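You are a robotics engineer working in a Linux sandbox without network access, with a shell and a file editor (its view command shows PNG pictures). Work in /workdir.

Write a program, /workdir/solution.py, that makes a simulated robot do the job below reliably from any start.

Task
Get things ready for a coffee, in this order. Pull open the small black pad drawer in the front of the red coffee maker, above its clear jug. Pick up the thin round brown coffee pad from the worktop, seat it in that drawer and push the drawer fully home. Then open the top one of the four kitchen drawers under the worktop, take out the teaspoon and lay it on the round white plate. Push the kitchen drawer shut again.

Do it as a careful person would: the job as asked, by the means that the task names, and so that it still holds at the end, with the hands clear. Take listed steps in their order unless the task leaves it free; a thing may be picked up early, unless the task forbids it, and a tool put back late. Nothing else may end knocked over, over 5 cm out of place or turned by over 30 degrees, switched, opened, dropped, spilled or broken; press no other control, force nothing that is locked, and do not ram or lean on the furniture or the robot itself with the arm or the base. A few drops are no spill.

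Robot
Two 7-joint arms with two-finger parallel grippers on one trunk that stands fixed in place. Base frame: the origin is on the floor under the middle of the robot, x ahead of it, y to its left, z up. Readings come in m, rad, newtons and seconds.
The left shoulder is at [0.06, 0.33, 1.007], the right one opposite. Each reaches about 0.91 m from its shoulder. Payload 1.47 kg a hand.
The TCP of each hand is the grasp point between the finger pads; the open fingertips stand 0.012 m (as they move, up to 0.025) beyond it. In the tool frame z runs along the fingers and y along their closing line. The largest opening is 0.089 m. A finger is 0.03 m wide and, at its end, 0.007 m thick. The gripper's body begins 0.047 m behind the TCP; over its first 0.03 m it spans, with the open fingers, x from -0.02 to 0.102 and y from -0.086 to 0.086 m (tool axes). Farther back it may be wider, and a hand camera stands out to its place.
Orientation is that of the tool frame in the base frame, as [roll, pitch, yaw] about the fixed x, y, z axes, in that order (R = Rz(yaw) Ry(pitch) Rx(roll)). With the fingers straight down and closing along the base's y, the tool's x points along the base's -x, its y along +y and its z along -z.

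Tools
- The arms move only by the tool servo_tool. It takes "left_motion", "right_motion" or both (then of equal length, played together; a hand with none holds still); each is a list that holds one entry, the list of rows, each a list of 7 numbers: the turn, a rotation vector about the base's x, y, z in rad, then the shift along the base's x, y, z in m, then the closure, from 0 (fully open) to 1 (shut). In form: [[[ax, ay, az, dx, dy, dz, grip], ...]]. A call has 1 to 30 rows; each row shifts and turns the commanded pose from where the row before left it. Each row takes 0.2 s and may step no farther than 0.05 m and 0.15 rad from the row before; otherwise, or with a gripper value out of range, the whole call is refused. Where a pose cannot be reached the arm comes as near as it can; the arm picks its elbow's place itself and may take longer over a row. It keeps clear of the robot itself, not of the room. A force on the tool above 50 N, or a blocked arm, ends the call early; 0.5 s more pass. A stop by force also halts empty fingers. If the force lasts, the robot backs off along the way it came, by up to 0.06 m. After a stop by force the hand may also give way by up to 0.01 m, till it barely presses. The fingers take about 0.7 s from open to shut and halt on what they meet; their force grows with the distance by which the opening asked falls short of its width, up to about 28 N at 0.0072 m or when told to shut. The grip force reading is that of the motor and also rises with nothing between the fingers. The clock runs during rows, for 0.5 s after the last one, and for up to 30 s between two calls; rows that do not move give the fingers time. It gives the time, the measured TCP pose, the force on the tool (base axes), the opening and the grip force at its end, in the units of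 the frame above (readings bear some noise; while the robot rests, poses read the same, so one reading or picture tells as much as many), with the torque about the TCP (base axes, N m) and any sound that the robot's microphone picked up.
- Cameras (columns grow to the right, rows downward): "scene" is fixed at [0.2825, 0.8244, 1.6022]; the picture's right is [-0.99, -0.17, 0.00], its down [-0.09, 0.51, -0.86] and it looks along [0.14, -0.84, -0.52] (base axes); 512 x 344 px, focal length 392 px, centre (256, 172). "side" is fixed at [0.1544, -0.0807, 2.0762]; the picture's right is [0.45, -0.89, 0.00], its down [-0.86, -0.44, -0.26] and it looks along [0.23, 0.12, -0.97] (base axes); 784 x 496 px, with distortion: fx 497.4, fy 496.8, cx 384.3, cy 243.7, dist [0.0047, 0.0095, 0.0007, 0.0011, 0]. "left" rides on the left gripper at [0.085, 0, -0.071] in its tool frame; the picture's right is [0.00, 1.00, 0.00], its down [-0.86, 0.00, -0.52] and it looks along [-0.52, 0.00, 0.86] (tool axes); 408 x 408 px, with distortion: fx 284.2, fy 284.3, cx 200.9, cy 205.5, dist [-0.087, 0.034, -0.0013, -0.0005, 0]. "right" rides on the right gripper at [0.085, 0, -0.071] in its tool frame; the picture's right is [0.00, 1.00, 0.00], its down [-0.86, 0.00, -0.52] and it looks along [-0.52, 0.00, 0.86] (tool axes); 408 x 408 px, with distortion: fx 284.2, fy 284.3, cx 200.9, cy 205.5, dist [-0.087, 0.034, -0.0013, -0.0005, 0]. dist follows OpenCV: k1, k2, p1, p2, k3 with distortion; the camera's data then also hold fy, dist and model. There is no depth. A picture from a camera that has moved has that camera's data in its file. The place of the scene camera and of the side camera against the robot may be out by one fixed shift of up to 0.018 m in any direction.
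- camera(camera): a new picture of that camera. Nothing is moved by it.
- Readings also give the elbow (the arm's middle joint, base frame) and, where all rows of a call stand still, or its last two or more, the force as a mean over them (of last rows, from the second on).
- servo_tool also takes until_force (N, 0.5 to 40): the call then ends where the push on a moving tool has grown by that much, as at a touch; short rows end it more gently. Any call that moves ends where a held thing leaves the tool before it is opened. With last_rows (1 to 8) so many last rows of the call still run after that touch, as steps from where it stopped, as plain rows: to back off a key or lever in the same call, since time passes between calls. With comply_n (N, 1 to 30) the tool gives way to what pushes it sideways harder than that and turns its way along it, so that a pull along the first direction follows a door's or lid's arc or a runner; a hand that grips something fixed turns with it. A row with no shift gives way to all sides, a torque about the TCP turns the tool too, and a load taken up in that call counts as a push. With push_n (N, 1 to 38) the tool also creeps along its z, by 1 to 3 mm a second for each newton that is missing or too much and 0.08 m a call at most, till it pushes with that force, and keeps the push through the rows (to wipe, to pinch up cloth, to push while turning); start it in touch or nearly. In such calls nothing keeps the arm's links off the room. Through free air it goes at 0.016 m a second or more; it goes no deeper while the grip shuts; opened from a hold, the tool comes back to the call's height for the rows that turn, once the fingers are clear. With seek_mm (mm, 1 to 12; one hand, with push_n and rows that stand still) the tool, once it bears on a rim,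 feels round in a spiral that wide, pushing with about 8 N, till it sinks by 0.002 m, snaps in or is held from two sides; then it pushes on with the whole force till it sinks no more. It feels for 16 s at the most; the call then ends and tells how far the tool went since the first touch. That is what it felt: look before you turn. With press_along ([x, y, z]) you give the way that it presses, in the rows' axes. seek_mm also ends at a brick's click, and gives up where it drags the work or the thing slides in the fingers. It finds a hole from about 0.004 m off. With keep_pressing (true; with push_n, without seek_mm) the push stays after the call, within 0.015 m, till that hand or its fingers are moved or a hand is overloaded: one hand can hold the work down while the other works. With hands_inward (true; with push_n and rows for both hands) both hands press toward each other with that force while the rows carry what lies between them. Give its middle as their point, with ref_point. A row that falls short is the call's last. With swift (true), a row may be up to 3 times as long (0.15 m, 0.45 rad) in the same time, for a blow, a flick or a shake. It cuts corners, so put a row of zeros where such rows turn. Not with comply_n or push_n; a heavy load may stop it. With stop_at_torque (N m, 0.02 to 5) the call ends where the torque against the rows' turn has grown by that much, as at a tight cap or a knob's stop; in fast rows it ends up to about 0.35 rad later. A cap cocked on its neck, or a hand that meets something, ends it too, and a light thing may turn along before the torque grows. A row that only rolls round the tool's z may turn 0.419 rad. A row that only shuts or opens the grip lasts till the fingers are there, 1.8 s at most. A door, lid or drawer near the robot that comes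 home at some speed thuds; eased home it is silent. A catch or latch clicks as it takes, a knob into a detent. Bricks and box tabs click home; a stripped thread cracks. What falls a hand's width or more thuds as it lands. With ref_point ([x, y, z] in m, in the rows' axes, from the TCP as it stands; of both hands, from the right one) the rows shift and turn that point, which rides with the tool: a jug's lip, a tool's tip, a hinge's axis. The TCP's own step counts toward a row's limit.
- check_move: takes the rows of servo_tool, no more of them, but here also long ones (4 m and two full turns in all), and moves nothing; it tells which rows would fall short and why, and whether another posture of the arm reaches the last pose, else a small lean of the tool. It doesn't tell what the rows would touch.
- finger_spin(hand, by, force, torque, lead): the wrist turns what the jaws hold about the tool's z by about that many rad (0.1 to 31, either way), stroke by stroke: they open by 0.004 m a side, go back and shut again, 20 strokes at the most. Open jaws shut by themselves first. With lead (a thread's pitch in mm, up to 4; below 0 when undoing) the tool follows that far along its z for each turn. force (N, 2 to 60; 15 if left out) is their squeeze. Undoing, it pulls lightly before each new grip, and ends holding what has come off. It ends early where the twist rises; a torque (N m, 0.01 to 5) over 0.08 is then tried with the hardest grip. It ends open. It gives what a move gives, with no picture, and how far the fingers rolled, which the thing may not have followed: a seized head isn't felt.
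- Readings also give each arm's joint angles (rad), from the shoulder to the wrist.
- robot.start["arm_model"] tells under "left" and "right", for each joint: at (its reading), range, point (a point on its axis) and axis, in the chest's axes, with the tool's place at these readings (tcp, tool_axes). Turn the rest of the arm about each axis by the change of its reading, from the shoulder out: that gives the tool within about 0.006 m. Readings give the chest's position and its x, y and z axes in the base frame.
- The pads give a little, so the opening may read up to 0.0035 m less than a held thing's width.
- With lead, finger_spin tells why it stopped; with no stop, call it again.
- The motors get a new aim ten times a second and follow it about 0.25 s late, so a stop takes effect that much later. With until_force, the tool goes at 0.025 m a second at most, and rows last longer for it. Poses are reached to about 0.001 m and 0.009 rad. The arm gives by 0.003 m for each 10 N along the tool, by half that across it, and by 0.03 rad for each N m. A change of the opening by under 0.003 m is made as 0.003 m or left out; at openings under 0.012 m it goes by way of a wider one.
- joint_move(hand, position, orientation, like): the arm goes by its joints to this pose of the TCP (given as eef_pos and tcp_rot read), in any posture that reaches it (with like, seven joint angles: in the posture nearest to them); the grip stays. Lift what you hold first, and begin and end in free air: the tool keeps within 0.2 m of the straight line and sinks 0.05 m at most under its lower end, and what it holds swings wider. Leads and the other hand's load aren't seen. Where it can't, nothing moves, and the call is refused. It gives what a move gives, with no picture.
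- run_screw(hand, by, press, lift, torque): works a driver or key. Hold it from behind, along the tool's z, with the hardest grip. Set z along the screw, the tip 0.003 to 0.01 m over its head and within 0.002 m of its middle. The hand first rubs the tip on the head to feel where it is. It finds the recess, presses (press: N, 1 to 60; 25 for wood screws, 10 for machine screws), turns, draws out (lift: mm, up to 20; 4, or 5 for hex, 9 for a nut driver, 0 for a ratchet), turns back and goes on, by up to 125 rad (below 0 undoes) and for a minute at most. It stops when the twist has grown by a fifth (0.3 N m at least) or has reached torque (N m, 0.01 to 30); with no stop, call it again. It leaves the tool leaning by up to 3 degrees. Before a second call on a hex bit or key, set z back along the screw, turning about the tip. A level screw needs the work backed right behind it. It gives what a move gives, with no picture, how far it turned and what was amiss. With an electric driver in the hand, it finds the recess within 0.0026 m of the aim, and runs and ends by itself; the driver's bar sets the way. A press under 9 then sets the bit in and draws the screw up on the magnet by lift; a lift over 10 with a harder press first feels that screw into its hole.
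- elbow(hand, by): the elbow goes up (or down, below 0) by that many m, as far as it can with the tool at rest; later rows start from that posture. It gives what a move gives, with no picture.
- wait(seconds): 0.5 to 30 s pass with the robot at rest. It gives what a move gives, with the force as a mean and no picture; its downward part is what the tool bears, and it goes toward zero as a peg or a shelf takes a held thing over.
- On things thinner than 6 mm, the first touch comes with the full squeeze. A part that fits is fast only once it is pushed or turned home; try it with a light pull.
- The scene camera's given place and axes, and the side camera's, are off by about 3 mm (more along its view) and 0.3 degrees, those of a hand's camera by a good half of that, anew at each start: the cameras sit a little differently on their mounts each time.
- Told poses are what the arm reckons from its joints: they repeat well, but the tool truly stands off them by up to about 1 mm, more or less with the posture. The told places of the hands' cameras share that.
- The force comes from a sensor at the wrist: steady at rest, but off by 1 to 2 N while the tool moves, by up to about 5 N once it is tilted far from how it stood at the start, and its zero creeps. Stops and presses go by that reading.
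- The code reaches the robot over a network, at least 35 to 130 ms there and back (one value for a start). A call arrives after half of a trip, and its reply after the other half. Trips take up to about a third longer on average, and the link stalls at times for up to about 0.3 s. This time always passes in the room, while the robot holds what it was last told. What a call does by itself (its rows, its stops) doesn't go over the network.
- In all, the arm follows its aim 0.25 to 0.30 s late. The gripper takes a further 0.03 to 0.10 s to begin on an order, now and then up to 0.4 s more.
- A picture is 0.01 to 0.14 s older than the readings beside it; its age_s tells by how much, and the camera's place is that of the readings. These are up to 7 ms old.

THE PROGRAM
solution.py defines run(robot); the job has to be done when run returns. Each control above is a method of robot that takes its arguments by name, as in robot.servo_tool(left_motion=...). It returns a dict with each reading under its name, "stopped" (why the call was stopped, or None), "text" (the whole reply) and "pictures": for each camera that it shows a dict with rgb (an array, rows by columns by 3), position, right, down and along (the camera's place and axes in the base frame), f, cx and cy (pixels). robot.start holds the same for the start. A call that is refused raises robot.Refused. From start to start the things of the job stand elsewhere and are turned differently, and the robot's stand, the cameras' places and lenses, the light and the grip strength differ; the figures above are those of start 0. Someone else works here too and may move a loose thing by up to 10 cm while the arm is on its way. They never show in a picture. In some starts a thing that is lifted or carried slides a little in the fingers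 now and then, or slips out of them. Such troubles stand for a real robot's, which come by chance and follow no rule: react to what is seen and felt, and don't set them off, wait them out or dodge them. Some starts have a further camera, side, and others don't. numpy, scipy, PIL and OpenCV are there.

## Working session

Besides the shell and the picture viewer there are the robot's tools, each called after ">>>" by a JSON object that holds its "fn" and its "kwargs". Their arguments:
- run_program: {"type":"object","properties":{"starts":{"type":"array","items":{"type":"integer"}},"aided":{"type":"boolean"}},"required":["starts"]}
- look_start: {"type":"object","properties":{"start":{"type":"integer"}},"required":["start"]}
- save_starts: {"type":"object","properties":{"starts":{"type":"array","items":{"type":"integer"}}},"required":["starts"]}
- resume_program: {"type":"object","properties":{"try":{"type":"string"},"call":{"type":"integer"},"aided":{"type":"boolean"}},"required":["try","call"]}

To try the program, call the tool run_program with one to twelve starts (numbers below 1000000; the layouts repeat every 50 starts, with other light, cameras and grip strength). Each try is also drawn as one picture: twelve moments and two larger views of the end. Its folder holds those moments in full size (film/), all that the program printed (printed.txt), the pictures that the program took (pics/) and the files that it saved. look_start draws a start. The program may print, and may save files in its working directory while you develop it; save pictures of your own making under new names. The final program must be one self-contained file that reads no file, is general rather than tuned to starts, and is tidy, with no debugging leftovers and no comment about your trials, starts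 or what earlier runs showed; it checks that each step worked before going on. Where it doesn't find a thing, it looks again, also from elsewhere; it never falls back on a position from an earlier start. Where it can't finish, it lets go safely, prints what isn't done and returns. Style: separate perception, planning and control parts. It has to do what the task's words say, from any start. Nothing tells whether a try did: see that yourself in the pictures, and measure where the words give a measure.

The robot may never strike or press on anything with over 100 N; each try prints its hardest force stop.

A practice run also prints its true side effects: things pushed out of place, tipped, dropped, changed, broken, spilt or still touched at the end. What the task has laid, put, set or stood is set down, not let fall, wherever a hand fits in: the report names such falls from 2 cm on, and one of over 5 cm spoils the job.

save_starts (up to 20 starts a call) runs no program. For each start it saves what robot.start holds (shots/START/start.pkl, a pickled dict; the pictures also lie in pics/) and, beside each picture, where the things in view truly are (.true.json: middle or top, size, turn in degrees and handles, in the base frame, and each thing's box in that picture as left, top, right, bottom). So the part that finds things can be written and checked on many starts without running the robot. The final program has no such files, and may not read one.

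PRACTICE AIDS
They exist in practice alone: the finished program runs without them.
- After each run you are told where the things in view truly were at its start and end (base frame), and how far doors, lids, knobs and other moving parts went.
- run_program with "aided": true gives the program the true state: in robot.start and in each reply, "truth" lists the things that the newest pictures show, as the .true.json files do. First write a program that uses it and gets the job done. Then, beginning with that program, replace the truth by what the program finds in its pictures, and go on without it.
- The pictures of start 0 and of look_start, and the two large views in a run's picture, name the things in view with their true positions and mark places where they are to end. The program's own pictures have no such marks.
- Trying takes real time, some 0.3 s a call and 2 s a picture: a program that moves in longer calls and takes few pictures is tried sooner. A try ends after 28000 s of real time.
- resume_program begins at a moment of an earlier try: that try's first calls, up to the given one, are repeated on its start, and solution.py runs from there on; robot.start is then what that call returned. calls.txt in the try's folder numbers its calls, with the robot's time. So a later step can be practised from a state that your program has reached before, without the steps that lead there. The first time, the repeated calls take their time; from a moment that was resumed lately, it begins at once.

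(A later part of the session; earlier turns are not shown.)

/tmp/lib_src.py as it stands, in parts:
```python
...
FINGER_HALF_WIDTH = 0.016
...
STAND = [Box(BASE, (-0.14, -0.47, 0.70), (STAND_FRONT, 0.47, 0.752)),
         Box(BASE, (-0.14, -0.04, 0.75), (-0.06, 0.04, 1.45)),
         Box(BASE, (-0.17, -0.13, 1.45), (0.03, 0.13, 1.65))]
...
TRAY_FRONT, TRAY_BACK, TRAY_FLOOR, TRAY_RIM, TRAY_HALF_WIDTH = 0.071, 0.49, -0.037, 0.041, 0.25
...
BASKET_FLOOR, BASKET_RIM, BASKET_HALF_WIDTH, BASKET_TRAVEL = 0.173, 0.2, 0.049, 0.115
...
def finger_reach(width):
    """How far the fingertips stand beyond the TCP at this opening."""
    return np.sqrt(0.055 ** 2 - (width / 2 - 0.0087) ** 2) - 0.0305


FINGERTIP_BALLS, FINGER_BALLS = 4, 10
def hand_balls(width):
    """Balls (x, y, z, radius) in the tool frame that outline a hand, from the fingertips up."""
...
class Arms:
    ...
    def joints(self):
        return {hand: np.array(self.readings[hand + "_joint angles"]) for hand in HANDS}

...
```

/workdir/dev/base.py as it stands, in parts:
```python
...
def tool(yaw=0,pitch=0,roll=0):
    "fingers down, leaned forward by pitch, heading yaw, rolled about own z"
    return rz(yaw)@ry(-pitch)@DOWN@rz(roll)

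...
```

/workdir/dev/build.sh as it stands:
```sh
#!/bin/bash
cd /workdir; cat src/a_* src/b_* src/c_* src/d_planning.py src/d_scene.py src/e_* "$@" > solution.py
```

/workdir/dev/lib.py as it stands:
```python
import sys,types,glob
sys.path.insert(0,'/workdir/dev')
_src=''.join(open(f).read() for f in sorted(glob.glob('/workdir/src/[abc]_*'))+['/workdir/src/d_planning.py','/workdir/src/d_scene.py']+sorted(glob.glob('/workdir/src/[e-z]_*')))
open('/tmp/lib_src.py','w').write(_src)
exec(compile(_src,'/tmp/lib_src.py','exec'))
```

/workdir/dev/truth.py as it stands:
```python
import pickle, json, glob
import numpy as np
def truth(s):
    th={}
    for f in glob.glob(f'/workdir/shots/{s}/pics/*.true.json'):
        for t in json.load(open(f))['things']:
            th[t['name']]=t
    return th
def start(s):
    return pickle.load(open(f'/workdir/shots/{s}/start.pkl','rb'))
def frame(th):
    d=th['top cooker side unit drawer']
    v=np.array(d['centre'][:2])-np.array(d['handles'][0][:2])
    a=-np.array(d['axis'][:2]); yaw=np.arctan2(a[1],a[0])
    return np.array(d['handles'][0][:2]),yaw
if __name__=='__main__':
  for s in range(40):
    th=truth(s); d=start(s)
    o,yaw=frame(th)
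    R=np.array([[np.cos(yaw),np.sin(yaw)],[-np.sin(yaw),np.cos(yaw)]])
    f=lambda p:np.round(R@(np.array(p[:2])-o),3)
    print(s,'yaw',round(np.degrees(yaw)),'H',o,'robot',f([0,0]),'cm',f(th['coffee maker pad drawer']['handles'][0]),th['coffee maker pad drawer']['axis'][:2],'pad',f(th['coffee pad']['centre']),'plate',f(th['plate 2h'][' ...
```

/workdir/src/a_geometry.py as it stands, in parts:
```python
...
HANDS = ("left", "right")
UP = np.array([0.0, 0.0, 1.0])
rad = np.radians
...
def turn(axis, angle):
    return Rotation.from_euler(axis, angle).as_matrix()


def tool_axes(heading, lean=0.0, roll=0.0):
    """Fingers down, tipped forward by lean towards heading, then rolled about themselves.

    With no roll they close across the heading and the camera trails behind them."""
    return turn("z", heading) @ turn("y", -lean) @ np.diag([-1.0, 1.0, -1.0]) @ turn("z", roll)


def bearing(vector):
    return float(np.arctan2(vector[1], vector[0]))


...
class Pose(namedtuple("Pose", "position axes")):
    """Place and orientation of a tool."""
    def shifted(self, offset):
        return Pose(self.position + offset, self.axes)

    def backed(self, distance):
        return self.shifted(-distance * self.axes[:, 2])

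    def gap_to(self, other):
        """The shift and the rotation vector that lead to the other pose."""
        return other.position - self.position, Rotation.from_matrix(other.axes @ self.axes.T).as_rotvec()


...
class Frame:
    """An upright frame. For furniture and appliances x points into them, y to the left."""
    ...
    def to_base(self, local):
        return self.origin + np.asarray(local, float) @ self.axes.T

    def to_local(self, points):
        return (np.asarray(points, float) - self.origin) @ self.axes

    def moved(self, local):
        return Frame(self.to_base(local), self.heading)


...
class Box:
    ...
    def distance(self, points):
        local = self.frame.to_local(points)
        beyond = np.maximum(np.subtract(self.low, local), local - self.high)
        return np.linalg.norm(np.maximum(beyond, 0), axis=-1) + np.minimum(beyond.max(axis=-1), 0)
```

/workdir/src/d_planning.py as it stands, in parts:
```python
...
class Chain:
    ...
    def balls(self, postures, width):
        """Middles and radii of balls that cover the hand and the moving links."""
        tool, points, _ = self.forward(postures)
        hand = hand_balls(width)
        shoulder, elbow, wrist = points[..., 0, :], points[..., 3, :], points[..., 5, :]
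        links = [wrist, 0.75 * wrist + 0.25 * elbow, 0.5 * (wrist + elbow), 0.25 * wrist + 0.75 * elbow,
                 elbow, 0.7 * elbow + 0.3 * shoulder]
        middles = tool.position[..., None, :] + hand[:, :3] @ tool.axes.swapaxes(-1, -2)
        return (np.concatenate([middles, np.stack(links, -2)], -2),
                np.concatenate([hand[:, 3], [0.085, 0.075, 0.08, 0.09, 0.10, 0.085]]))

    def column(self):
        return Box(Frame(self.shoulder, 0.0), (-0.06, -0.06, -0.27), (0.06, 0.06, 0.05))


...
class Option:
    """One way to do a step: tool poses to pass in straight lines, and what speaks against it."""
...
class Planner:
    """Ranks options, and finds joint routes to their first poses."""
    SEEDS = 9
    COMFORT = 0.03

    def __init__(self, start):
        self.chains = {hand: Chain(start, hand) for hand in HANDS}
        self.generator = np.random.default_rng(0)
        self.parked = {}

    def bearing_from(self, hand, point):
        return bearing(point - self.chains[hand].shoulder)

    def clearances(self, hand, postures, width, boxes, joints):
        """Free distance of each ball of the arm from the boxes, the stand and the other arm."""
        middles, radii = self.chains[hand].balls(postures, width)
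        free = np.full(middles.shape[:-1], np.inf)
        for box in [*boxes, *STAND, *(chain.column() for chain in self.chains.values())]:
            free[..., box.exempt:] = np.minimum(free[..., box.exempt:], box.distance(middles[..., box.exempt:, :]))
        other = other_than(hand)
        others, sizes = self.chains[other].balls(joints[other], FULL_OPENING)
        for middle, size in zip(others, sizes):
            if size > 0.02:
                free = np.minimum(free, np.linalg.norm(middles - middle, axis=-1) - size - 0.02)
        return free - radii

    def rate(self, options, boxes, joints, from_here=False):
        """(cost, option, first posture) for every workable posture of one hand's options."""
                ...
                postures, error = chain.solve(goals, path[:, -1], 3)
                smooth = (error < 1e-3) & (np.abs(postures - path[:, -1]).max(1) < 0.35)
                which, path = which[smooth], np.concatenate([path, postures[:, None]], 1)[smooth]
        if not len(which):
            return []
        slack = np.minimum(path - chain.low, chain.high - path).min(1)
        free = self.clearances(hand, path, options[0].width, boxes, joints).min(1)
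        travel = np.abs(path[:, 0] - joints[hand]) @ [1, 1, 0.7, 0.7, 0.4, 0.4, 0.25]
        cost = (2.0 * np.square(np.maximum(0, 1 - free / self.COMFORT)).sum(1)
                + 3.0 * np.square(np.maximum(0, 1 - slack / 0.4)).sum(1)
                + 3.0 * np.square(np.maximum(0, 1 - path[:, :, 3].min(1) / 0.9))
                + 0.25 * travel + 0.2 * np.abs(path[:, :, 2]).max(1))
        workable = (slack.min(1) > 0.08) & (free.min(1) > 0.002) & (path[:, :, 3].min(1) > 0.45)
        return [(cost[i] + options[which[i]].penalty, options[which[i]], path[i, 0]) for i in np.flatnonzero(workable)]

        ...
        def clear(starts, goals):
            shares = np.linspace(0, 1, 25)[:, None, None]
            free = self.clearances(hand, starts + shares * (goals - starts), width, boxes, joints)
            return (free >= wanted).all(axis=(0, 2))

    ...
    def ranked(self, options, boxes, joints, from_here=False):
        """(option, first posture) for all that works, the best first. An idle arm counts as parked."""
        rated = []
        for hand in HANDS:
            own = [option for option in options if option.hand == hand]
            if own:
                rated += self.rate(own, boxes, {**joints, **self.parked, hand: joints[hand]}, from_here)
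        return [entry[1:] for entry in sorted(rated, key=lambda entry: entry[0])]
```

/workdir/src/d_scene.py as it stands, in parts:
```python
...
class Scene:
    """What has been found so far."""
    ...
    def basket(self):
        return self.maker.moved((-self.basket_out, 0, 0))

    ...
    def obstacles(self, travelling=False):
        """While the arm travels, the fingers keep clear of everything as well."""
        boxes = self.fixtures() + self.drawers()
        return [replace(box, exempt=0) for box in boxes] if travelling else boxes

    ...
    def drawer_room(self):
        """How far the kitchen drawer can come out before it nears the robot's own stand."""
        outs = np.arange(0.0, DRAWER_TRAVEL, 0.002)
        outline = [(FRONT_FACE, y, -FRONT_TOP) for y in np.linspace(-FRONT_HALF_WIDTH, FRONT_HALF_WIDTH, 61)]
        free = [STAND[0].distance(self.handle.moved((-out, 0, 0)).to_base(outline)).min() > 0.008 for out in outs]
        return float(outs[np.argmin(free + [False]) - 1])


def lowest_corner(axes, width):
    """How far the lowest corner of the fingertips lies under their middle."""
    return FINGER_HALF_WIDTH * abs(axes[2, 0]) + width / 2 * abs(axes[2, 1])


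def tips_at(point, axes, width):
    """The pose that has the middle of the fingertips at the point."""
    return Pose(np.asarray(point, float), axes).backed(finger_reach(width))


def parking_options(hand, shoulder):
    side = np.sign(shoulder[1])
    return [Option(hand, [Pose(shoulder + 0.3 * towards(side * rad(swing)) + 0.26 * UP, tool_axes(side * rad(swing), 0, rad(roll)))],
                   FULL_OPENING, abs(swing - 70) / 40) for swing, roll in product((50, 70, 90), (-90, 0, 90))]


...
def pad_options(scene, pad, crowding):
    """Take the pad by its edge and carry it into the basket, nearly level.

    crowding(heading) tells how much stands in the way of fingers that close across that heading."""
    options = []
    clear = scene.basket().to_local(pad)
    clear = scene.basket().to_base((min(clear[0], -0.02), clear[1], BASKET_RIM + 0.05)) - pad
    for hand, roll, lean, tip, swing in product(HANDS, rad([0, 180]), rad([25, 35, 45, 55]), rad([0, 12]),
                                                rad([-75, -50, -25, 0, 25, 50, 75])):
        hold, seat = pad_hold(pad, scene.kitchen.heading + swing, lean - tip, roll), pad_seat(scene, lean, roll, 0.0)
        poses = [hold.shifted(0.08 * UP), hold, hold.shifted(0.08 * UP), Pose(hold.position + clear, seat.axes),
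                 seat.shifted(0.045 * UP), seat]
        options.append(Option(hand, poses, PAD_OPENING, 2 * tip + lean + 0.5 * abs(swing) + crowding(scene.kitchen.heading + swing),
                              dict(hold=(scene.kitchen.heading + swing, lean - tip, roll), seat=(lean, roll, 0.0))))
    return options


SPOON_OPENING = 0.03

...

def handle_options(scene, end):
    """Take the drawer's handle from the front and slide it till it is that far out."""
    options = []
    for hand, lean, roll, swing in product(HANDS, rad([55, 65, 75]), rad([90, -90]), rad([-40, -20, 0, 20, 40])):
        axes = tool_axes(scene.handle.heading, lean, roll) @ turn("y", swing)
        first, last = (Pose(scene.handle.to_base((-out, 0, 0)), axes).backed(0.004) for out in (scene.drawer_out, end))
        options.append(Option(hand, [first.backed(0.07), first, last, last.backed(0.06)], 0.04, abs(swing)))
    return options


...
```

```bash
cd /workdir; python3 - <<'EOF'
s=open('src/a_geometry.py').read()
s=s.rstrip()+'''


def distances(points, boxes):
    """How far each ball's middle (second last axis) is from the nearest box that counts for it."""
    free = np.full(points.shape[:-1], np.inf)
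    for box in boxes:
        free[..., box.exempt:] = np.minimum(free[..., box.exempt:], box.distance(points[..., box.exempt:, :]))
    return free


'''
s=s.replace('''    def gap_to(''','''    def turned(self, angle):
        """Turned about the upright line through the TCP."""
        return Pose(self.position, turn("z", angle) @ self.axes)

    def carry(self, points):
        """Where points that are given in the tool frame lie."""
        return self.position[..., None, :] + points @ self.axes.swapaxes(-1, -2)

    def gap_to(''')
open('src/a_geometry.py','w').write(s)

s=open('src/d_planning.py').read()
s=s.replace('''        middles = tool.position[..., None, :] + hand[:, :3] @ tool.axes.swapaxes(-1, -2)
        return (np.concatenate([middles, np.stack(links, -2)], -2),''','''        return (np.concatenate([tool.carry(hand[:, :3]), np.stack(links, -2)], -2),''')
s=s.replace('''        free = np.full(middles.shape[:-1], np.inf)
        for box in [*boxes, *STAND, *(chain.column() for chain in self.chains.values())]:
            free[..., box.exempt:] = np.minimum(free[..., box.exempt:], box.distance(middles[..., box.exempt:, :]))
''','''        free = distances(middles, [*boxes, *STAND, *(chain.column() for chain in self.chains.values())])
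''')
s=s.replace('''            if size > 0.02:
                free = np.minimum(free, np.linalg.norm(middles - middle, axis=-1) - size - 0.02)
''','''            if size > 0.03:
                free = np.minimum(free, np.linalg.norm(middles - middle, axis=-1) - size - 0.02)
        free = np.minimum(free, np.linalg.norm(middles - others[:-self.LINKS].mean(0), axis=-1) - 0.13)
''')
s=s.replace("    COMFORT = 0.03\n","    COMFORT = 0.03\n    LINKS = 6  # the last balls are those of the links, the others the hand's\n")
s=s.replace('''        cost = (2.0 * np.square(np.maximum(0, 1 - free / self.COMFORT)).sum(1)
''','''        tightness = np.square(np.maximum(0, 1 - free / self.COMFORT))
        cost = (3.0 * tightness[:, :-self.LINKS].max(1) + 3.0 * tightness[:, -self.LINKS:].sum(1)
''')
open('src/d_planning.py','w').write(s)

s=open('src/d_scene.py').read()
i=s.index('SPOON_OPENING = ');j=s.index('def handle_options(')
s=s[:i]+s[j:]
s=s.replace("clear = scene.basket().to_base((min(clear[0], -0.02), clear[1], BASKET_RIM + 0.05)) - pad","clear = scene.basket().to_base((min(clear[0], -0.02), clear[1], BASKET_RIM + 0.025)) - pad").replace("seat.shifted(0.045 * UP), seat]","seat.shifted(0.032 * UP), seat]")
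s+='''SPOON_OPENING = 0.026
CARRY_HEIGHT = 0.045
SPOON_OUTLINE = np.array([(-0.066, 0, 0.01), (-0.02, 0, 0.01), (0.047, 0.012, 0.01), (0.047, -0.012, 0.01), (0.066, 0, 0.01)])
TIGHTEST = 0.003


def hand_clearance(poses, balls, boxes):
    return (distances(poses.carry(balls[:, :3]), boxes) - balls[:, 3]).min(-1)


def stacked(poses):
    return Pose(np.array([pose.position for pose in poses]), np.array([pose.axes for pose in poses]))


def way_out(scene, pose, balls, turning=True):
    """Poses from one in the drawer up to the carrying height, on the clearest way; or None.

    The hand rises level by level, and between levels may shift across the gap and turn."""
    first = pose.backed(0.016 / -pose.axes[2, 2])
    rise = scene.kitchen.origin[2] + CARRY_HEIGHT - pose.carry(balls[:FINGERTIP_BALLS, :3])[:, 2].min() - 0.011
    rises = np.linspace(0, max(rise, 0.001), 2 + int(max(rise, 0) / 0.015))
    shifts, turns = np.arange(-40, 9) * 0.005, rad(np.arange(-9, 10) * 10 if turning else [0])
    axes = np.array([first.turned(angle).axes for angle in turns])
    boxes, costs, frees = scene.obstacles(), [], []
    reach = np.ix_(np.arange(-4, 5), np.arange(-1, 2))
    effort = 0.01 * reach[0] ** 2 + 0.08 * reach[1] ** 2
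    for level in rises:
        positions = first.position + level * UP + shifts[:, None, None] * scene.kitchen.inward
        frees.append(hand_clearance(Pose(positions, axes), balls, boxes))
        if costs:
            before = ndimage.grey_erosion(costs[-1], structure=-effort, mode="constant", cval=1e6)
        else:
            before = np.where((np.abs(shifts)[:, None] < 1e-6) & (turns == 0), 0.0, 1e6)
        costs.append(before + np.square(np.maximum(0, 1 - frees[-1] / 0.02)) + 1e3 * (frees[-1] < TIGHTEST))
    if costs[-1].min() >= 1e3:
        return None
    way, cell = [], np.unravel_index(costs[-1].argmin(), costs[-1].shape)
    for index in reversed(range(len(rises))):
        way.append(first.shifted(rises[index] * UP + shifts[cell[0]] * scene.kitchen.inward).turned(turns[cell[1]]))
        around = np.pad(costs[index - 1], ((4, 4), (1, 1)), constant_values=1e6)[cell[0]:cell[0] + 9, cell[1]:cell[1] + 3]
        cell = np.add(cell, np.unravel_index((around + effort).argmin(), effort.shape)) - (4, 1)
    return [pose] + way[::-1]


def spoon_hold(spoon, along, lean, side, roll, twist):
    """The pose that pinches the spoon so far from its middle, leaning along it and to its side.

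    With a twist, the closing fingers first turn the spoon by that much."""
    spot = Frame(spoon.to_base((along, 0, 0)), spoon.heading + twist)
    axes = Rotation.from_rotvec(side * spot.inward).as_matrix() @ tool_axes(spot.heading, lean, roll)
    ahead = 0.6 * FINGER_HALF_WIDTH * np.cos(lean) * np.clip(lean / rad(25), -1, 1)
    tips = spot.to_base((ahead, -0.005 * -np.tan(side), lowest_corner(axes, SPOON_OPENING)))
    return tips_at(tips, axes, SPOON_OPENING)


def pinch_options(scene, spoon):
    """Poses in which a hand has room to pinch the spoon."""
    grips = list(product((-0.012, -0.028, 0.005), rad([0, -15, 15, -30, 30, -40, 40]), rad([0, -10, 10, -20, 20]),
                         rad([0, 180]), rad([0, -20, 20])))
    poses = [spoon_hold(spoon, *grip) for grip in grips]
    free = hand_clearance(stacked(poses), hand_balls(SPOON_OPENING), scene.obstacles())
    options = []
    for grip, pose, room in zip(grips, poses, free):
        along, lean, side, _, twist = grip
        penalty = 30 * abs(along + 0.012) + abs(lean) + 3 * abs(side) + 4 * abs(twist) + 3 * max(0.0, 1 - room / 0.02) ** 2
        if room > TIGHTEST:
            options += [Option(hand, [pose], SPOON_OPENING, penalty, dict(grip=grip)) for hand in HANDS]
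    return sorted(options, key=lambda option: option.penalty)[:160]


def carrying_options(scene, spoon, pinch, plate):
    """Go in to the pinch and out again, and carry the spoon to the plate, never over the floor."""
    hold, (along, *_, twist) = pinch.poses[0], pinch.notes["grip"]
    held = Frame(spoon.to_base((along, 0, 0)), spoon.heading + twist).moved((-along, 0, 0))
    outline = (held.to_base(SPOON_OUTLINE) - hold.position) @ hold.axes
    way = way_out(scene, hold, np.vstack([hand_balls(SPOON_OPENING), np.column_stack([outline, np.zeros(len(outline))])]))
    if way is None:
        return []
    top, options = way[-1], []
    edge = scene.handle.to_local(top.position)
    if edge[0] < 0:
        edge[:2] = -0.01, np.clip(scene.handle.to_local(plate)[1], 0.08 - TRAY_HALF_WIDTH, TRAY_HALF_WIDTH - 0.08)
    for swing in rad(np.arange(-120, 121, 30)):
        axes = top.turned(swing).axes
        laid = Pose(plate + axes @ hold.axes.T @ (hold.position - held.origin), axes)
        over = laid.shifted((top.position[2] - laid.position[2]) * UP)
        options.append(Option(pinch.hand, way[::-1] + way[1:] + [Pose(scene.handle.to_base(edge), top.turned(swing / 2).axes), over, laid],
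                              SPOON_OPENING, 0.3 * abs(swing), dict(way=way, grip=pinch.notes["grip"])))
    return options


def dragging_options(scene, spoon, plate):
    """Press the shut fingertips on the spoon's flat end or into its bowl, and draw it out from under
    the worktop and towards the plate's side. The hand leans no more than the worktop demands."""
    drawer, balls, boxes = scene.drawer(), hand_balls(0.0), scene.obstacles()
    outline = drawer.to_local(spoon.to_base(SPOON_OUTLINE))
    wanted = scene.handle.to_local(plate)[1] * 0.3 - outline[:, 1].mean()
    forward = min(max(outline[:, 0].mean() - scene.drawer_out + 0.1, 0.0), outline[:, 0].min() - TRAY_FRONT - 0.012)
    options = []
    for along, roll, sideways in product((-0.054, 0.047), rad([90, -90]), (wanted, 0.0)):
        leans, stroke = rad(np.arange(-20, 61, 2.5)), []
        for share in np.linspace(0, 1, 9):
            spot = spoon.to_base((along, 0, 0.003)) + drawer.axes @ (-share * forward, share * sideways, 0)
            poses = [tips_at(spot + 0.007 * np.sign(lean) * (np.cos(lean) * drawer.inward + np.sin(lean) * UP),
                             tool_axes(drawer.heading, lean, roll), 0.0) for lean in leans]
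            free = np.minimum(hand_clearance(stacked(poses), balls, boxes), 0.015)
            best = np.argmax(free - 0.002 * np.abs(leans - rad(25)))
            if free[best] < TIGHTEST:
                break
            stroke.append(poses[best])
        if len(stroke) < 3 or np.linalg.norm(stroke[-1].position - stroke[0].position) < 0.01:
            continue
        ways = [way_out(scene, pose, balls, turning=False) for pose in (stroke[0], stroke[-1])]
        if all(ways):
            penalty = (along > 0) + 0.5 * (9 - len(stroke)) + 5 * abs(wanted - sideways)
            options += [Option(hand, ways[0][:0:-1] + stroke + ways[1][1:], 0.0, penalty,
                               dict(way_in=ways[0][::-1], stroke=stroke, way_out=ways[1])) for hand in HANDS]
    return options


'''
s=s.replace("-0.005 * -np.tan(side)","0.005 * np.tan(side)")
open('src/d_scene.py','w').write(s)

s=open('src/d_planning.py').read()
s=s.replace('''        for hand in HANDS:
            own = [option for option in options if option.hand == hand]
            if own:
                rated += self.rate(own, boxes, {**joints, **self.parked, hand: joints[hand]}, from_here)
''','''        for hand, count in sorted({(option.hand, len(option.poses)) for option in options}):
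            alike = [option for option in options if (option.hand, len(option.poses)) == (hand, count)]
            rated += self.rate(alike, boxes, {**joints, **self.parked, hand: joints[hand]}, from_here)
''')
open('src/d_planning.py','w').write(s)
EOF
cat > /tmp/t.py <<'EOF'
import sys,time; sys.path.insert(0,'/workdir/dev')
from lib import *
import truth as TR
def setup(n):
    st=TR.start(n); T=TR.truth(n); P=Planner(st)
    d=T['top cooker side unit drawer']; yaw=bearing(-np.array(d['axis'])); H=Frame(np.array(d['handles'][0]),yaw)
    sc=Scene(H.moved((0.002,0,0.114)),Frame(np.array(T['coffee maker pad drawer']['handles'][0]),yaw).moved((0.073,0,-0.185)),H)
    J={h:np.array(st[h+'_joint angles']) for h in HANDS}
    for h in HANDS: P.parked[h]=P.ranked(parking_options(h,P.chains[h].shoulder),sc.obstacles(True),J)[0][1]
    return P,sc,dict(P.parked),np.array(T['plate 2h']['top'])
def solve(P,sc,J,plate,sp,verbose=True):
    t=time.time(); out=''
    for it in range(4):
        seen=[]
        for o,_ in P.ranked(pinch_options(sc,sp),sc.obstacles(),J):
            if any(o is x for x in seen): continue
            seen.append(o)
            if len(seen)>8: break
            r=P.ranked(carrying_options(sc,sp,o,plate),sc.obstacles(),J)
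            if r:
                g=o.notes['grip']; w=r[0][0].notes['way']; 
                return out+'pinch#%d %s %s %s clear %.3f turn %d (%.0fs)'%(len(seen),o.hand,g[0],np.round(np.degrees(g[1:])),hand_clearance(stacked(w),hand_balls(SPOON_OPENING),sc.obstacles()).min(),np.degrees(w[0].gap_to(w[-1])[1][2]),time.time()-t)
        r=P.ranked(dragging_options(sc,sp,plate),sc.obstacles(),J)
        if not r: return out+'STUCK %d pinches (%.0fs)'%(len(seen),time.time()-t)
        s=r[0][0].notes['stroke']; tip=lambda p:p.backed(-finger_reach(0)).position; mv=tip(s[-1])-tip(s[0]); mv[2]=0
        sp=Frame(sp.origin+mv,sp.heading); out+='drag %s %s pen %.1f; '%(r[0][0].hand,np.round(mv@sc.handle.axes,3)[:2],r[0][0].penalty)
    return out+'FAILED'
if __name__=='__main__':
  for n,x,y,yaw,extra in ((0,.299,-.119,-64,0),(22,.322,-.063,59,0),(23,.344,-.078,-125,0),(8,.116,-.096,-122,0),(3,.314,-.143,-108,.008),(4,.141,-.029,110,.008),(1,.246,-.058,-20,.008),(14,.35,.15,90,0),(14,.12,.17,10,0),(33,.33,.17,170,0)):
    P,sc,J,plate=setup(n); sc.drawer_out=min(0.42,sc.drawer_room()+extra)
    print(n,round(x-sc.drawer_out,3),y,yaw,solve(P,sc,J,plate,Frame(sc.drawer().to_base((x,y,TRAY_FLOOR)),sc.handle.heading+rad(yaw))),flush=True)
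EOF
cp /tmp/t.py dev/spoonplan.py; python3 dev/spoonplan.py
```

```text
0 -0.051 -0.119 -64 pinch#1 right -0.012 [30.  0.  0.  0.] clear 0.021 turn 0 (3s)
22 0.022 -0.063 59 pinch#1 left -0.028 [ 40. -20.   0. -20.] clear 0.011 turn 20 (2s)
23 -0.076 -0.078 -125 drag left [-0.016 -0.019] pen 0.0; pinch#3 right -0.012 [-15.   0.   0.   0.] clear 0.029 turn 0 (20s)
8 -0.184 -0.096 -122 pinch#1 left -0.012 [  0. -20. 180.   0.] clear 0.022 turn 0 (2s)
3 0.066 -0.143 -108 STUCK 0 pinches (0s)
4 -0.043 -0.029 110 drag left [-0.03  -0.077] pen 0.0; STUCK 0 pinches (11s)
1 0.062 -0.058 -20 STUCK 0 pinches (0s)
14 0.05 0.15 90 STUCK 0 pinches (0s)
14 -0.18 0.17 10 STUCK 9 pinches (13s)
33 -0.09 0.17 170 pinch#4 left -0.012 [-15. -20. 180.   0.] clear 0.038 turn 0 (7s)
```

```bash
cd /workdir; cat > /tmp/r.py <<'EOF'
import sys; sys.path.insert(0,'/workdir/dev')
from lib import *
H=Frame(np.array([0.6,0,0.796]),0.0); balls=hand_balls(0.0)
corners=np.array([(x,y,finger_reach(0)) for x in (-.015,.015) for y in (-.007,.007)])
for out in (0.305,0.25,0.186,0.137):
    sc=Scene(H.moved((0.002,0,0.114)),None,H,0,out); boxes=sc.obstacles(); res=[]
    grid=list(product(range(0,71,10),range(0,76,3),range(0,360,15)))
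    A=np.array([tool_axes(*rad(g)) for g in grid]); C=corners@A.swapaxes(1,2); low=C[np.arange(len(A)),(C[...,2]-1e-3*C[...,0]).argmin(1)]
    best=np.full(len(A),-1.)
    for x in np.arange(-0.1,0.13,0.002):
        f=hand_clearance(Pose(H.to_base((x,0,TRAY_FLOOR+0.003))-low,A),balls,boxes); best[f>0.003]=x
    print('out',out)
    for roll in range(0,181,15):
        ii=[i for i,g in enumerate(grid) if g[2] in (roll,360-roll)]; i=max(ii,key=lambda i:best[i]); print('  ',grid[i],round(best[i],3),end='')
    print()
EOF
python3 /tmp/r.py
```

```text
out 0.305
   (0, 45, 0) 0.024   (0, 45, 15) 0.022   (0, 48, 30) 0.03   (0, 54, 45) 0.04   (0, 60, 60) 0.054   (0, 54, 75) 0.04   (0, 51, 90) 0.038   (10, 54, 105) 0.04   (10, 60, 120) 0.048   (20, 66, 135) 0.066   (30, 69, 150) 0.062   (20, 66, 165) 0.04   (30, 66, 180) 0.03
out 0.25
   (0, 45, 0) 0.024   (0, 45, 15) 0.022   (0, 48, 30) 0.03   (0, 54, 45) 0.04   (10, 57, 60) 0.044   (0, 54, 75) 0.04   (0, 51, 90) 0.038   (10, 54, 105) 0.04   (40, 60, 120) 0.038   (50, 66, 135) 0.038   (50, 69, 150) 0.048   (50, 66, 165) 0.032   (60, 66, 180) 0.012
out 0.186
   (50, 45, 0) 0.006   (20, 45, 345) 0.02   (20, 42, 330) 0.008   (40, 45, 315) 0.002   (40, 42, 300) 0.002   (60, 54, 285) 0.01   (50, 51, 270) 0.018   (40, 48, 105) 0.016   (50, 51, 120) 0.01   (50, 51, 135) 0.002   (50, 51, 150) -0.002   (50, 51, 165) -0.004   (70, 60, 180) 0.0
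out 0.137
   (0, 0, 0) -1.0   (0, 0, 15) -1.0   (0, 0, 30) -1.0   (0, 0, 45) -1.0   (0, 0, 60) -1.0   (0, 0, 75) -1.0   (0, 0, 90) -1.0   (0, 0, 105) -1.0   (0, 0, 120) -1.0   (0, 0, 135) -1.0   (0, 0, 150) -1.0   (0, 0, 165) -1.0   (0, 0, 180) -1.0
```

```bash
cd /workdir; python3 - <<'EOF'
s=open('src/d_scene.py').read()
i=s.index('SPOON_OPENING = ')
open('src/d_scene.py','w').write(s[:i])
open('src/d_spoon.py','w').write('''SPOON_OPENING = 0.026
CARRY_HEIGHT = 0.045
SPOON_OUTLINE = np.array([(-0.066, 0, 0.01), (-0.02, 0, 0.01), (0.047, 0.012, 0.01), (0.047, -0.012, 0.01), (0.066, 0, 0.01)])
SHUT_TIP_CORNERS = np.array([(x, y, finger_reach(0.0)) for x in (-0.015, 0.015) for y in (-0.007, 0.007)])
TIGHTEST, ROOMY = 0.003, 0.02


def hand_clearance(poses, balls, boxes):
    return (distances(poses.carry(balls[:, :3]), boxes) - balls[:, 3]).min(-1)


def cramp(clearance):
    return np.square(np.maximum(0, 1 - clearance / ROOMY))


def stacked(poses):
    return Pose(np.array([pose.position for pose in poses]), np.array([pose.axes for pose in poses]))


def way_out(scene, pose, balls, turning=True):
    """Poses from one in the drawer up to the carrying height, on the clearest way; or None.

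    The hand rises level by level, and between levels may shift across the gap and turn."""
    first = pose.backed(0.016 / -pose.axes[2, 2])
    rise = max(0.001, scene.kitchen.origin[2] + CARRY_HEIGHT - first.carry(balls[:FINGERTIP_BALLS, :3])[:, 2].min())
    rises = np.linspace(0, rise, 2 + int(rise / 0.015))
    shifts, turns = np.arange(-44, 13) * 0.005, rad(np.arange(-9, 10) * 10 if turning else [0])
    axes = np.array([first.turned(angle).axes for angle in turns])
    effort = 0.004 * np.arange(-6, 7)[:, None] ** 2 + 0.08 * np.arange(-1, 2) ** 2
    boxes, costs = scene.obstacles(), []
    for level in rises:
        if costs:
            before = ndimage.grey_erosion(costs[-1], structure=-effort, mode="constant", cval=np.inf)
        else:
            before = np.where((shifts[:, None] == 0) & (turns == 0), 0.0, np.inf)
        cells = np.nonzero(np.isfinite(before))
        free = hand_clearance(Pose(first.position + level * UP + shifts[cells[0], None] * scene.kitchen.inward,
                                   axes[cells[1]]), balls, boxes)
        before[cells] += np.where(free > TIGHTEST, cramp(free), np.inf)
        if not np.isfinite(before).any():
            return None
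        costs.append(before)
    way, cell = [], np.unravel_index(costs[-1].argmin(), costs[-1].shape)
    for index in reversed(range(len(rises))):
        way.append(first.shifted(rises[index] * UP + shifts[cell[0]] * scene.kitchen.inward).turned(turns[cell[1]]))
        around = np.pad(costs[index - 1], ((6, 6), (1, 1)), constant_values=np.inf)[cell[0]:cell[0] + 13, cell[1]:cell[1] + 3]
        cell = np.add(cell, np.unravel_index((around + effort).argmin(), effort.shape)) - (6, 1)
    return [pose] + way[::-1]


class Pinch(namedtuple("Pinch", "along lean side roll twist")):
    """A hold on the spoon: so far from its middle, leaning along it and to its side.

    With a twist, the closing fingers first turn the spoon by that much."""

    def held(self, spoon):
        """Where the spoon lies once the fingers have shut on it."""
        return Frame(spoon.to_base((self.along, 0, 0)), spoon.heading + self.twist).moved((-self.along, 0, 0))

    def pose(self, held):
        axes = Rotation.from_rotvec(self.side * held.inward).as_matrix() @ tool_axes(held.heading, self.lean, self.roll)
        ahead = 0.6 * FINGER_HALF_WIDTH * np.cos(self.lean) * np.clip(self.lean / rad(25), -1, 1)
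        tips = (self.along + ahead, 0.005 * np.tan(self.side), lowest_corner(axes, SPOON_OPENING))
        return tips_at(held.to_base(tips), axes, SPOON_OPENING)

    def penalty(self):
        return 30 * abs(self.along + 0.012) + abs(self.lean) + 3 * abs(self.side) + 4 * abs(self.twist)


def pinch_sketches(scene, spoon, plate):
    """Pinches that the hand has room for, each with a rough way to the plate to judge the reach by."""
    pinches = [Pinch(*values) for values in product((-0.012, -0.028, 0.005), rad([0, -15, 15, -30, 30, -40, 40]),
                                                    rad([0, -10, 10, -20, 20]), rad([0, 180]), rad([0, -20, 20]))]
    poses = [pinch.pose(pinch.held(spoon)) for pinch in pinches]
    free = hand_clearance(stacked(poses), hand_balls(SPOON_OPENING), scene.obstacles())
    penalties = np.array([pinch.penalty() for pinch in pinches]) + 3 * cramp(free)
    options = []
    for index in [index for index in np.argsort(penalties) if free[index] > TIGHTEST][:60]:
        for hand, swing in product(HANDS, rad([-75, 0, 75])):
            laid = pinches[index].pose(Frame(plate, spoon.heading + swing))
            options.append(Option(hand, [poses[index], poses[index].shifted(0.2 * UP), laid], SPOON_OPENING,
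                                  penalties[index], dict(hold=pinches[index])))
    return options


def carrying_options(scene, spoon, pinch, plate):
    """Go in to the pinch and out again, and carry the spoon to the plate, never over the floor."""
    held = pinch.held(spoon)
    hold = pinch.pose(held)
    outline = (held.to_base(SPOON_OUTLINE) - hold.position) @ hold.axes
    way = way_out(scene, hold, np.vstack([hand_balls(SPOON_OPENING), np.column_stack([outline, np.zeros(len(outline))])]))
    if way is None:
        return []
    top, options = way[-1], []
    edge = scene.handle.to_local(top.position)
    if edge[0] < 0:
        edge[:2] = -0.01, np.clip(scene.handle.to_local(plate)[1], 0.08 - TRAY_HALF_WIDTH, TRAY_HALF_WIDTH - 0.08)
    for hand, swing in product(HANDS, rad(np.arange(-120, 121, 20))):
        heading = held.heading + hold.gap_to(top)[1][2] + swing
        laid = pinch.pose(Frame(plate, heading))
        carry = [Pose(scene.handle.to_base(edge), top.turned(swing / 2).axes), Pose(np.append(laid.position[:2], top.position[2]), laid.axes)]
        options.append(Option(hand, way[::-1] + way[1:] + carry + [laid], SPOON_OPENING, 0.3 * abs(swing),
                              dict(hold=pinch, way=way, carry=carry, heading=heading)))
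    return options


class Touch(namedtuple("Touch", "along heading roll")):
    """Shut fingertips that press on the spoon so far from its middle: on its flat end or in its bowl."""
    LEANS = rad(np.arange(-15, 70, 3) + 0.1)

    def pose(self, scene, spoon, balls, boxes):
        """The pose, leaning as the room demands, and its clearance."""
        axes = np.array([tool_axes(scene.kitchen.heading + self.heading, lean, self.roll) for lean in self.LEANS])
        corners = SHUT_TIP_CORNERS @ axes.swapaxes(1, 2)
        weights = np.exp((corners[..., 2].min(1, keepdims=True) - corners[..., 2]) / 0.002)[..., None]
        poses = Pose(spoon.to_base((self.along, 0, 0.003)) - (corners * weights).sum(1) / weights.sum(1), axes)
        free = hand_clearance(poses, balls, boxes)
        best = np.argmin(cramp(free) + 0.1 * np.abs(self.LEANS - rad(25)))
        return Pose(poses.position[best], axes[best]), free[best]


def touch_sketches(scene, spoon):
    """Ways to press on the spoon that the hand has room for; an edge of the fingertips is better than a corner."""
    balls, boxes, options = hand_balls(0.0), scene.obstacles(), []
    for touch in map(Touch._make, product((-0.054, 0.047), rad([0, -20, 20, -45, 45, -90, 90]), rad(np.arange(-165, 181, 15)))):
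        pose, free = touch.pose(scene, spoon, balls, boxes)
        penalty = 3 * cramp(free) + 0.5 * abs(touch.heading) + (0.5 if touch.along > 0 else abs(np.sin(2 * touch.roll)))
        if free > TIGHTEST:
            options += [Option(hand, [pose], 0.0, penalty, dict(hold=touch)) for hand in HANDS]
    return sorted(options, key=lambda option: option.penalty)[:160]


def dragging_options(scene, spoon, touch, plate):
    """Draw the spoon out from under the worktop, and towards the plate's side of the drawer."""
    drawer, balls, boxes = scene.drawer(), hand_balls(0.0), scene.obstacles()
    outline = drawer.to_local(spoon.to_base(SPOON_OUTLINE))
    middle = max(scene.drawer_out - 0.1, (scene.drawer_out + TRAY_FRONT) / 2)
    shift = drawer.axes @ (max(middle - outline[:, 0].mean(), TRAY_FRONT + 0.01 - outline[:, 0].min()),
                           0.25 * drawer.to_local(plate)[1] - outline[:, 1].mean(), 0)
    stroke = []
    for share in np.linspace(0, 1, 11):
        pose, free = touch.pose(scene, Frame(spoon.origin + share * shift, spoon.heading), balls, boxes)
        if free < TIGHTEST or stroke and np.linalg.norm(stroke[-1].gap_to(pose)[1]) > rad(20):
            break
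        stroke.append(pose)
    if (len(stroke) - 1) / 10 * np.linalg.norm(shift) < 0.015:
        return []
    ways = [way_out(scene, pose, balls, turning=False) for pose in (stroke[0], stroke[-1])]
    if not all(ways):
        return []
    return [Option(hand, ways[0][:0:-1] + stroke + ways[1][1:], 0.0, 0.0, dict(hold=touch, way=ways[0], stroke=stroke, back=ways[1]))
            for hand in HANDS]


''')
s=open('src/d_planning.py').read()
s=s.rstrip()+'''

    def holds(self, sketches, joints, count):
        """The holds of the best sketches that are in reach, each once."""
        return list(dict.fromkeys(option.notes["hold"] for option, _ in self.ranked(sketches, [], joints)))[:count]


'''
open('src/d_planning.py','w').write(s)
s=open('dev/spoonplan.py').read()
i=s.index('def solve');j=s.index("if __name__")
s=s[:i]+'''def solve(P,sc,J,plate,sp,verbose=True):
    t=time.time(); out=''
    for it in range(4):
        hs=P.holds(pinch_sketches(sc,sp,plate),J,10); why=''
        for k,g in enumerate(hs):
            os=carrying_options(sc,sp,g,plate); r=P.ranked(os,sc.obstacles(),J); why+='i' if os else 'w'
            if r:
                w=r[0][0].notes['way']
                return out+'pinch#%d %s %s %s clear %.3f turn %d (%.0fs)'%(k,r[0][0].hand,g[0],np.round(np.degrees(g[1:])),hand_clearance(stacked(w),hand_balls(SPOON_OPENING),sc.obstacles()).min(),np.degrees(w[0].gap_to(w[-1])[1][2]),time.time()-t)
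        why+='|'; r=None
        for g in P.holds(touch_sketches(sc,sp),J,16):
            os=dragging_options(sc,sp,g,plate); r=P.ranked(os,sc.obstacles(),J); why+='i' if os else 'w'
            if r: break
        if not r: return out+'STUCK %s (%.0fs)'%(why,time.time()-t)
        s=r[0][0].notes['stroke']; tip=lambda p:p.backed(-finger_reach(0)).position; mv=tip(s[-1])-tip(s[0]); mv[2]=0
        sp=Frame(sp.origin+mv,sp.heading); out+='%s drag %s %s %s %s; '%(why,r[0][0].hand,g[0],np.round(np.degrees(g[1:])),np.round(mv@sc.handle.axes,3)[:2])
    return out+'FAILED'
'''+s[j:]
open('dev/spoonplan.py','w').write(s)
EOF
sed -i "s#'/workdir/src/d_scene.py'\]#'/workdir/src/d_scene.py','/workdir/src/d_spoon.py']#" dev/lib.py; sed -i 's#src/d_scene.py#src/d_scene.py src/d_spoon.py#' dev/build.sh; python3 dev/spoonplan.py
```

```text
0 -0.051 -0.119 -64 pinch#0 right -0.012 [15.  0.  0.  0.] clear 0.016 turn 0 (6s)
22 0.022 -0.063 59 pinch#0 left -0.028 [ 40. -10.   0. -20.] clear 0.008 turn 0 (2s)
23 -0.076 -0.078 -125 pinch#0 right -0.012 [-30.   0.   0.   0.] clear 0.032 turn 0 (5s)
8 -0.184 -0.096 -122 pinch#0 right -0.012 [40.  0.  0.  0.] clear 0.014 turn 0 (6s)
3 0.066 -0.143 -108 STUCK |w (1s)
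4 -0.043 -0.029 110 wwwwwwi|i drag left -0.054 [  0. -90.] [-0.009 -0.062]; STUCK w|wwwwwwwwwwwwwwww (5s)
1 0.062 -0.058 -20 STUCK |w (1s)
14 0.05 0.15 90 |wiiwi drag right 0.047 [ 20. -60.] [-0.146 -0.253]; pinch#0 right -0.012 [  0.   0. 180.   0.] clear 0.033 turn 0 (7s)
14 -0.18 0.17 10 wwwwwwwwww|ii drag right 0.047 [  45. -165.] [ 0.063 -0.262]; pinch#0 right -0.012 [-15.   0.   0.   0.] clear 0.033 turn 0 (11s)
33 -0.09 0.17 170 pinch#0 left -0.012 [-30.   0.   0.   0.] clear 0.014 turn 0 (3s)
```

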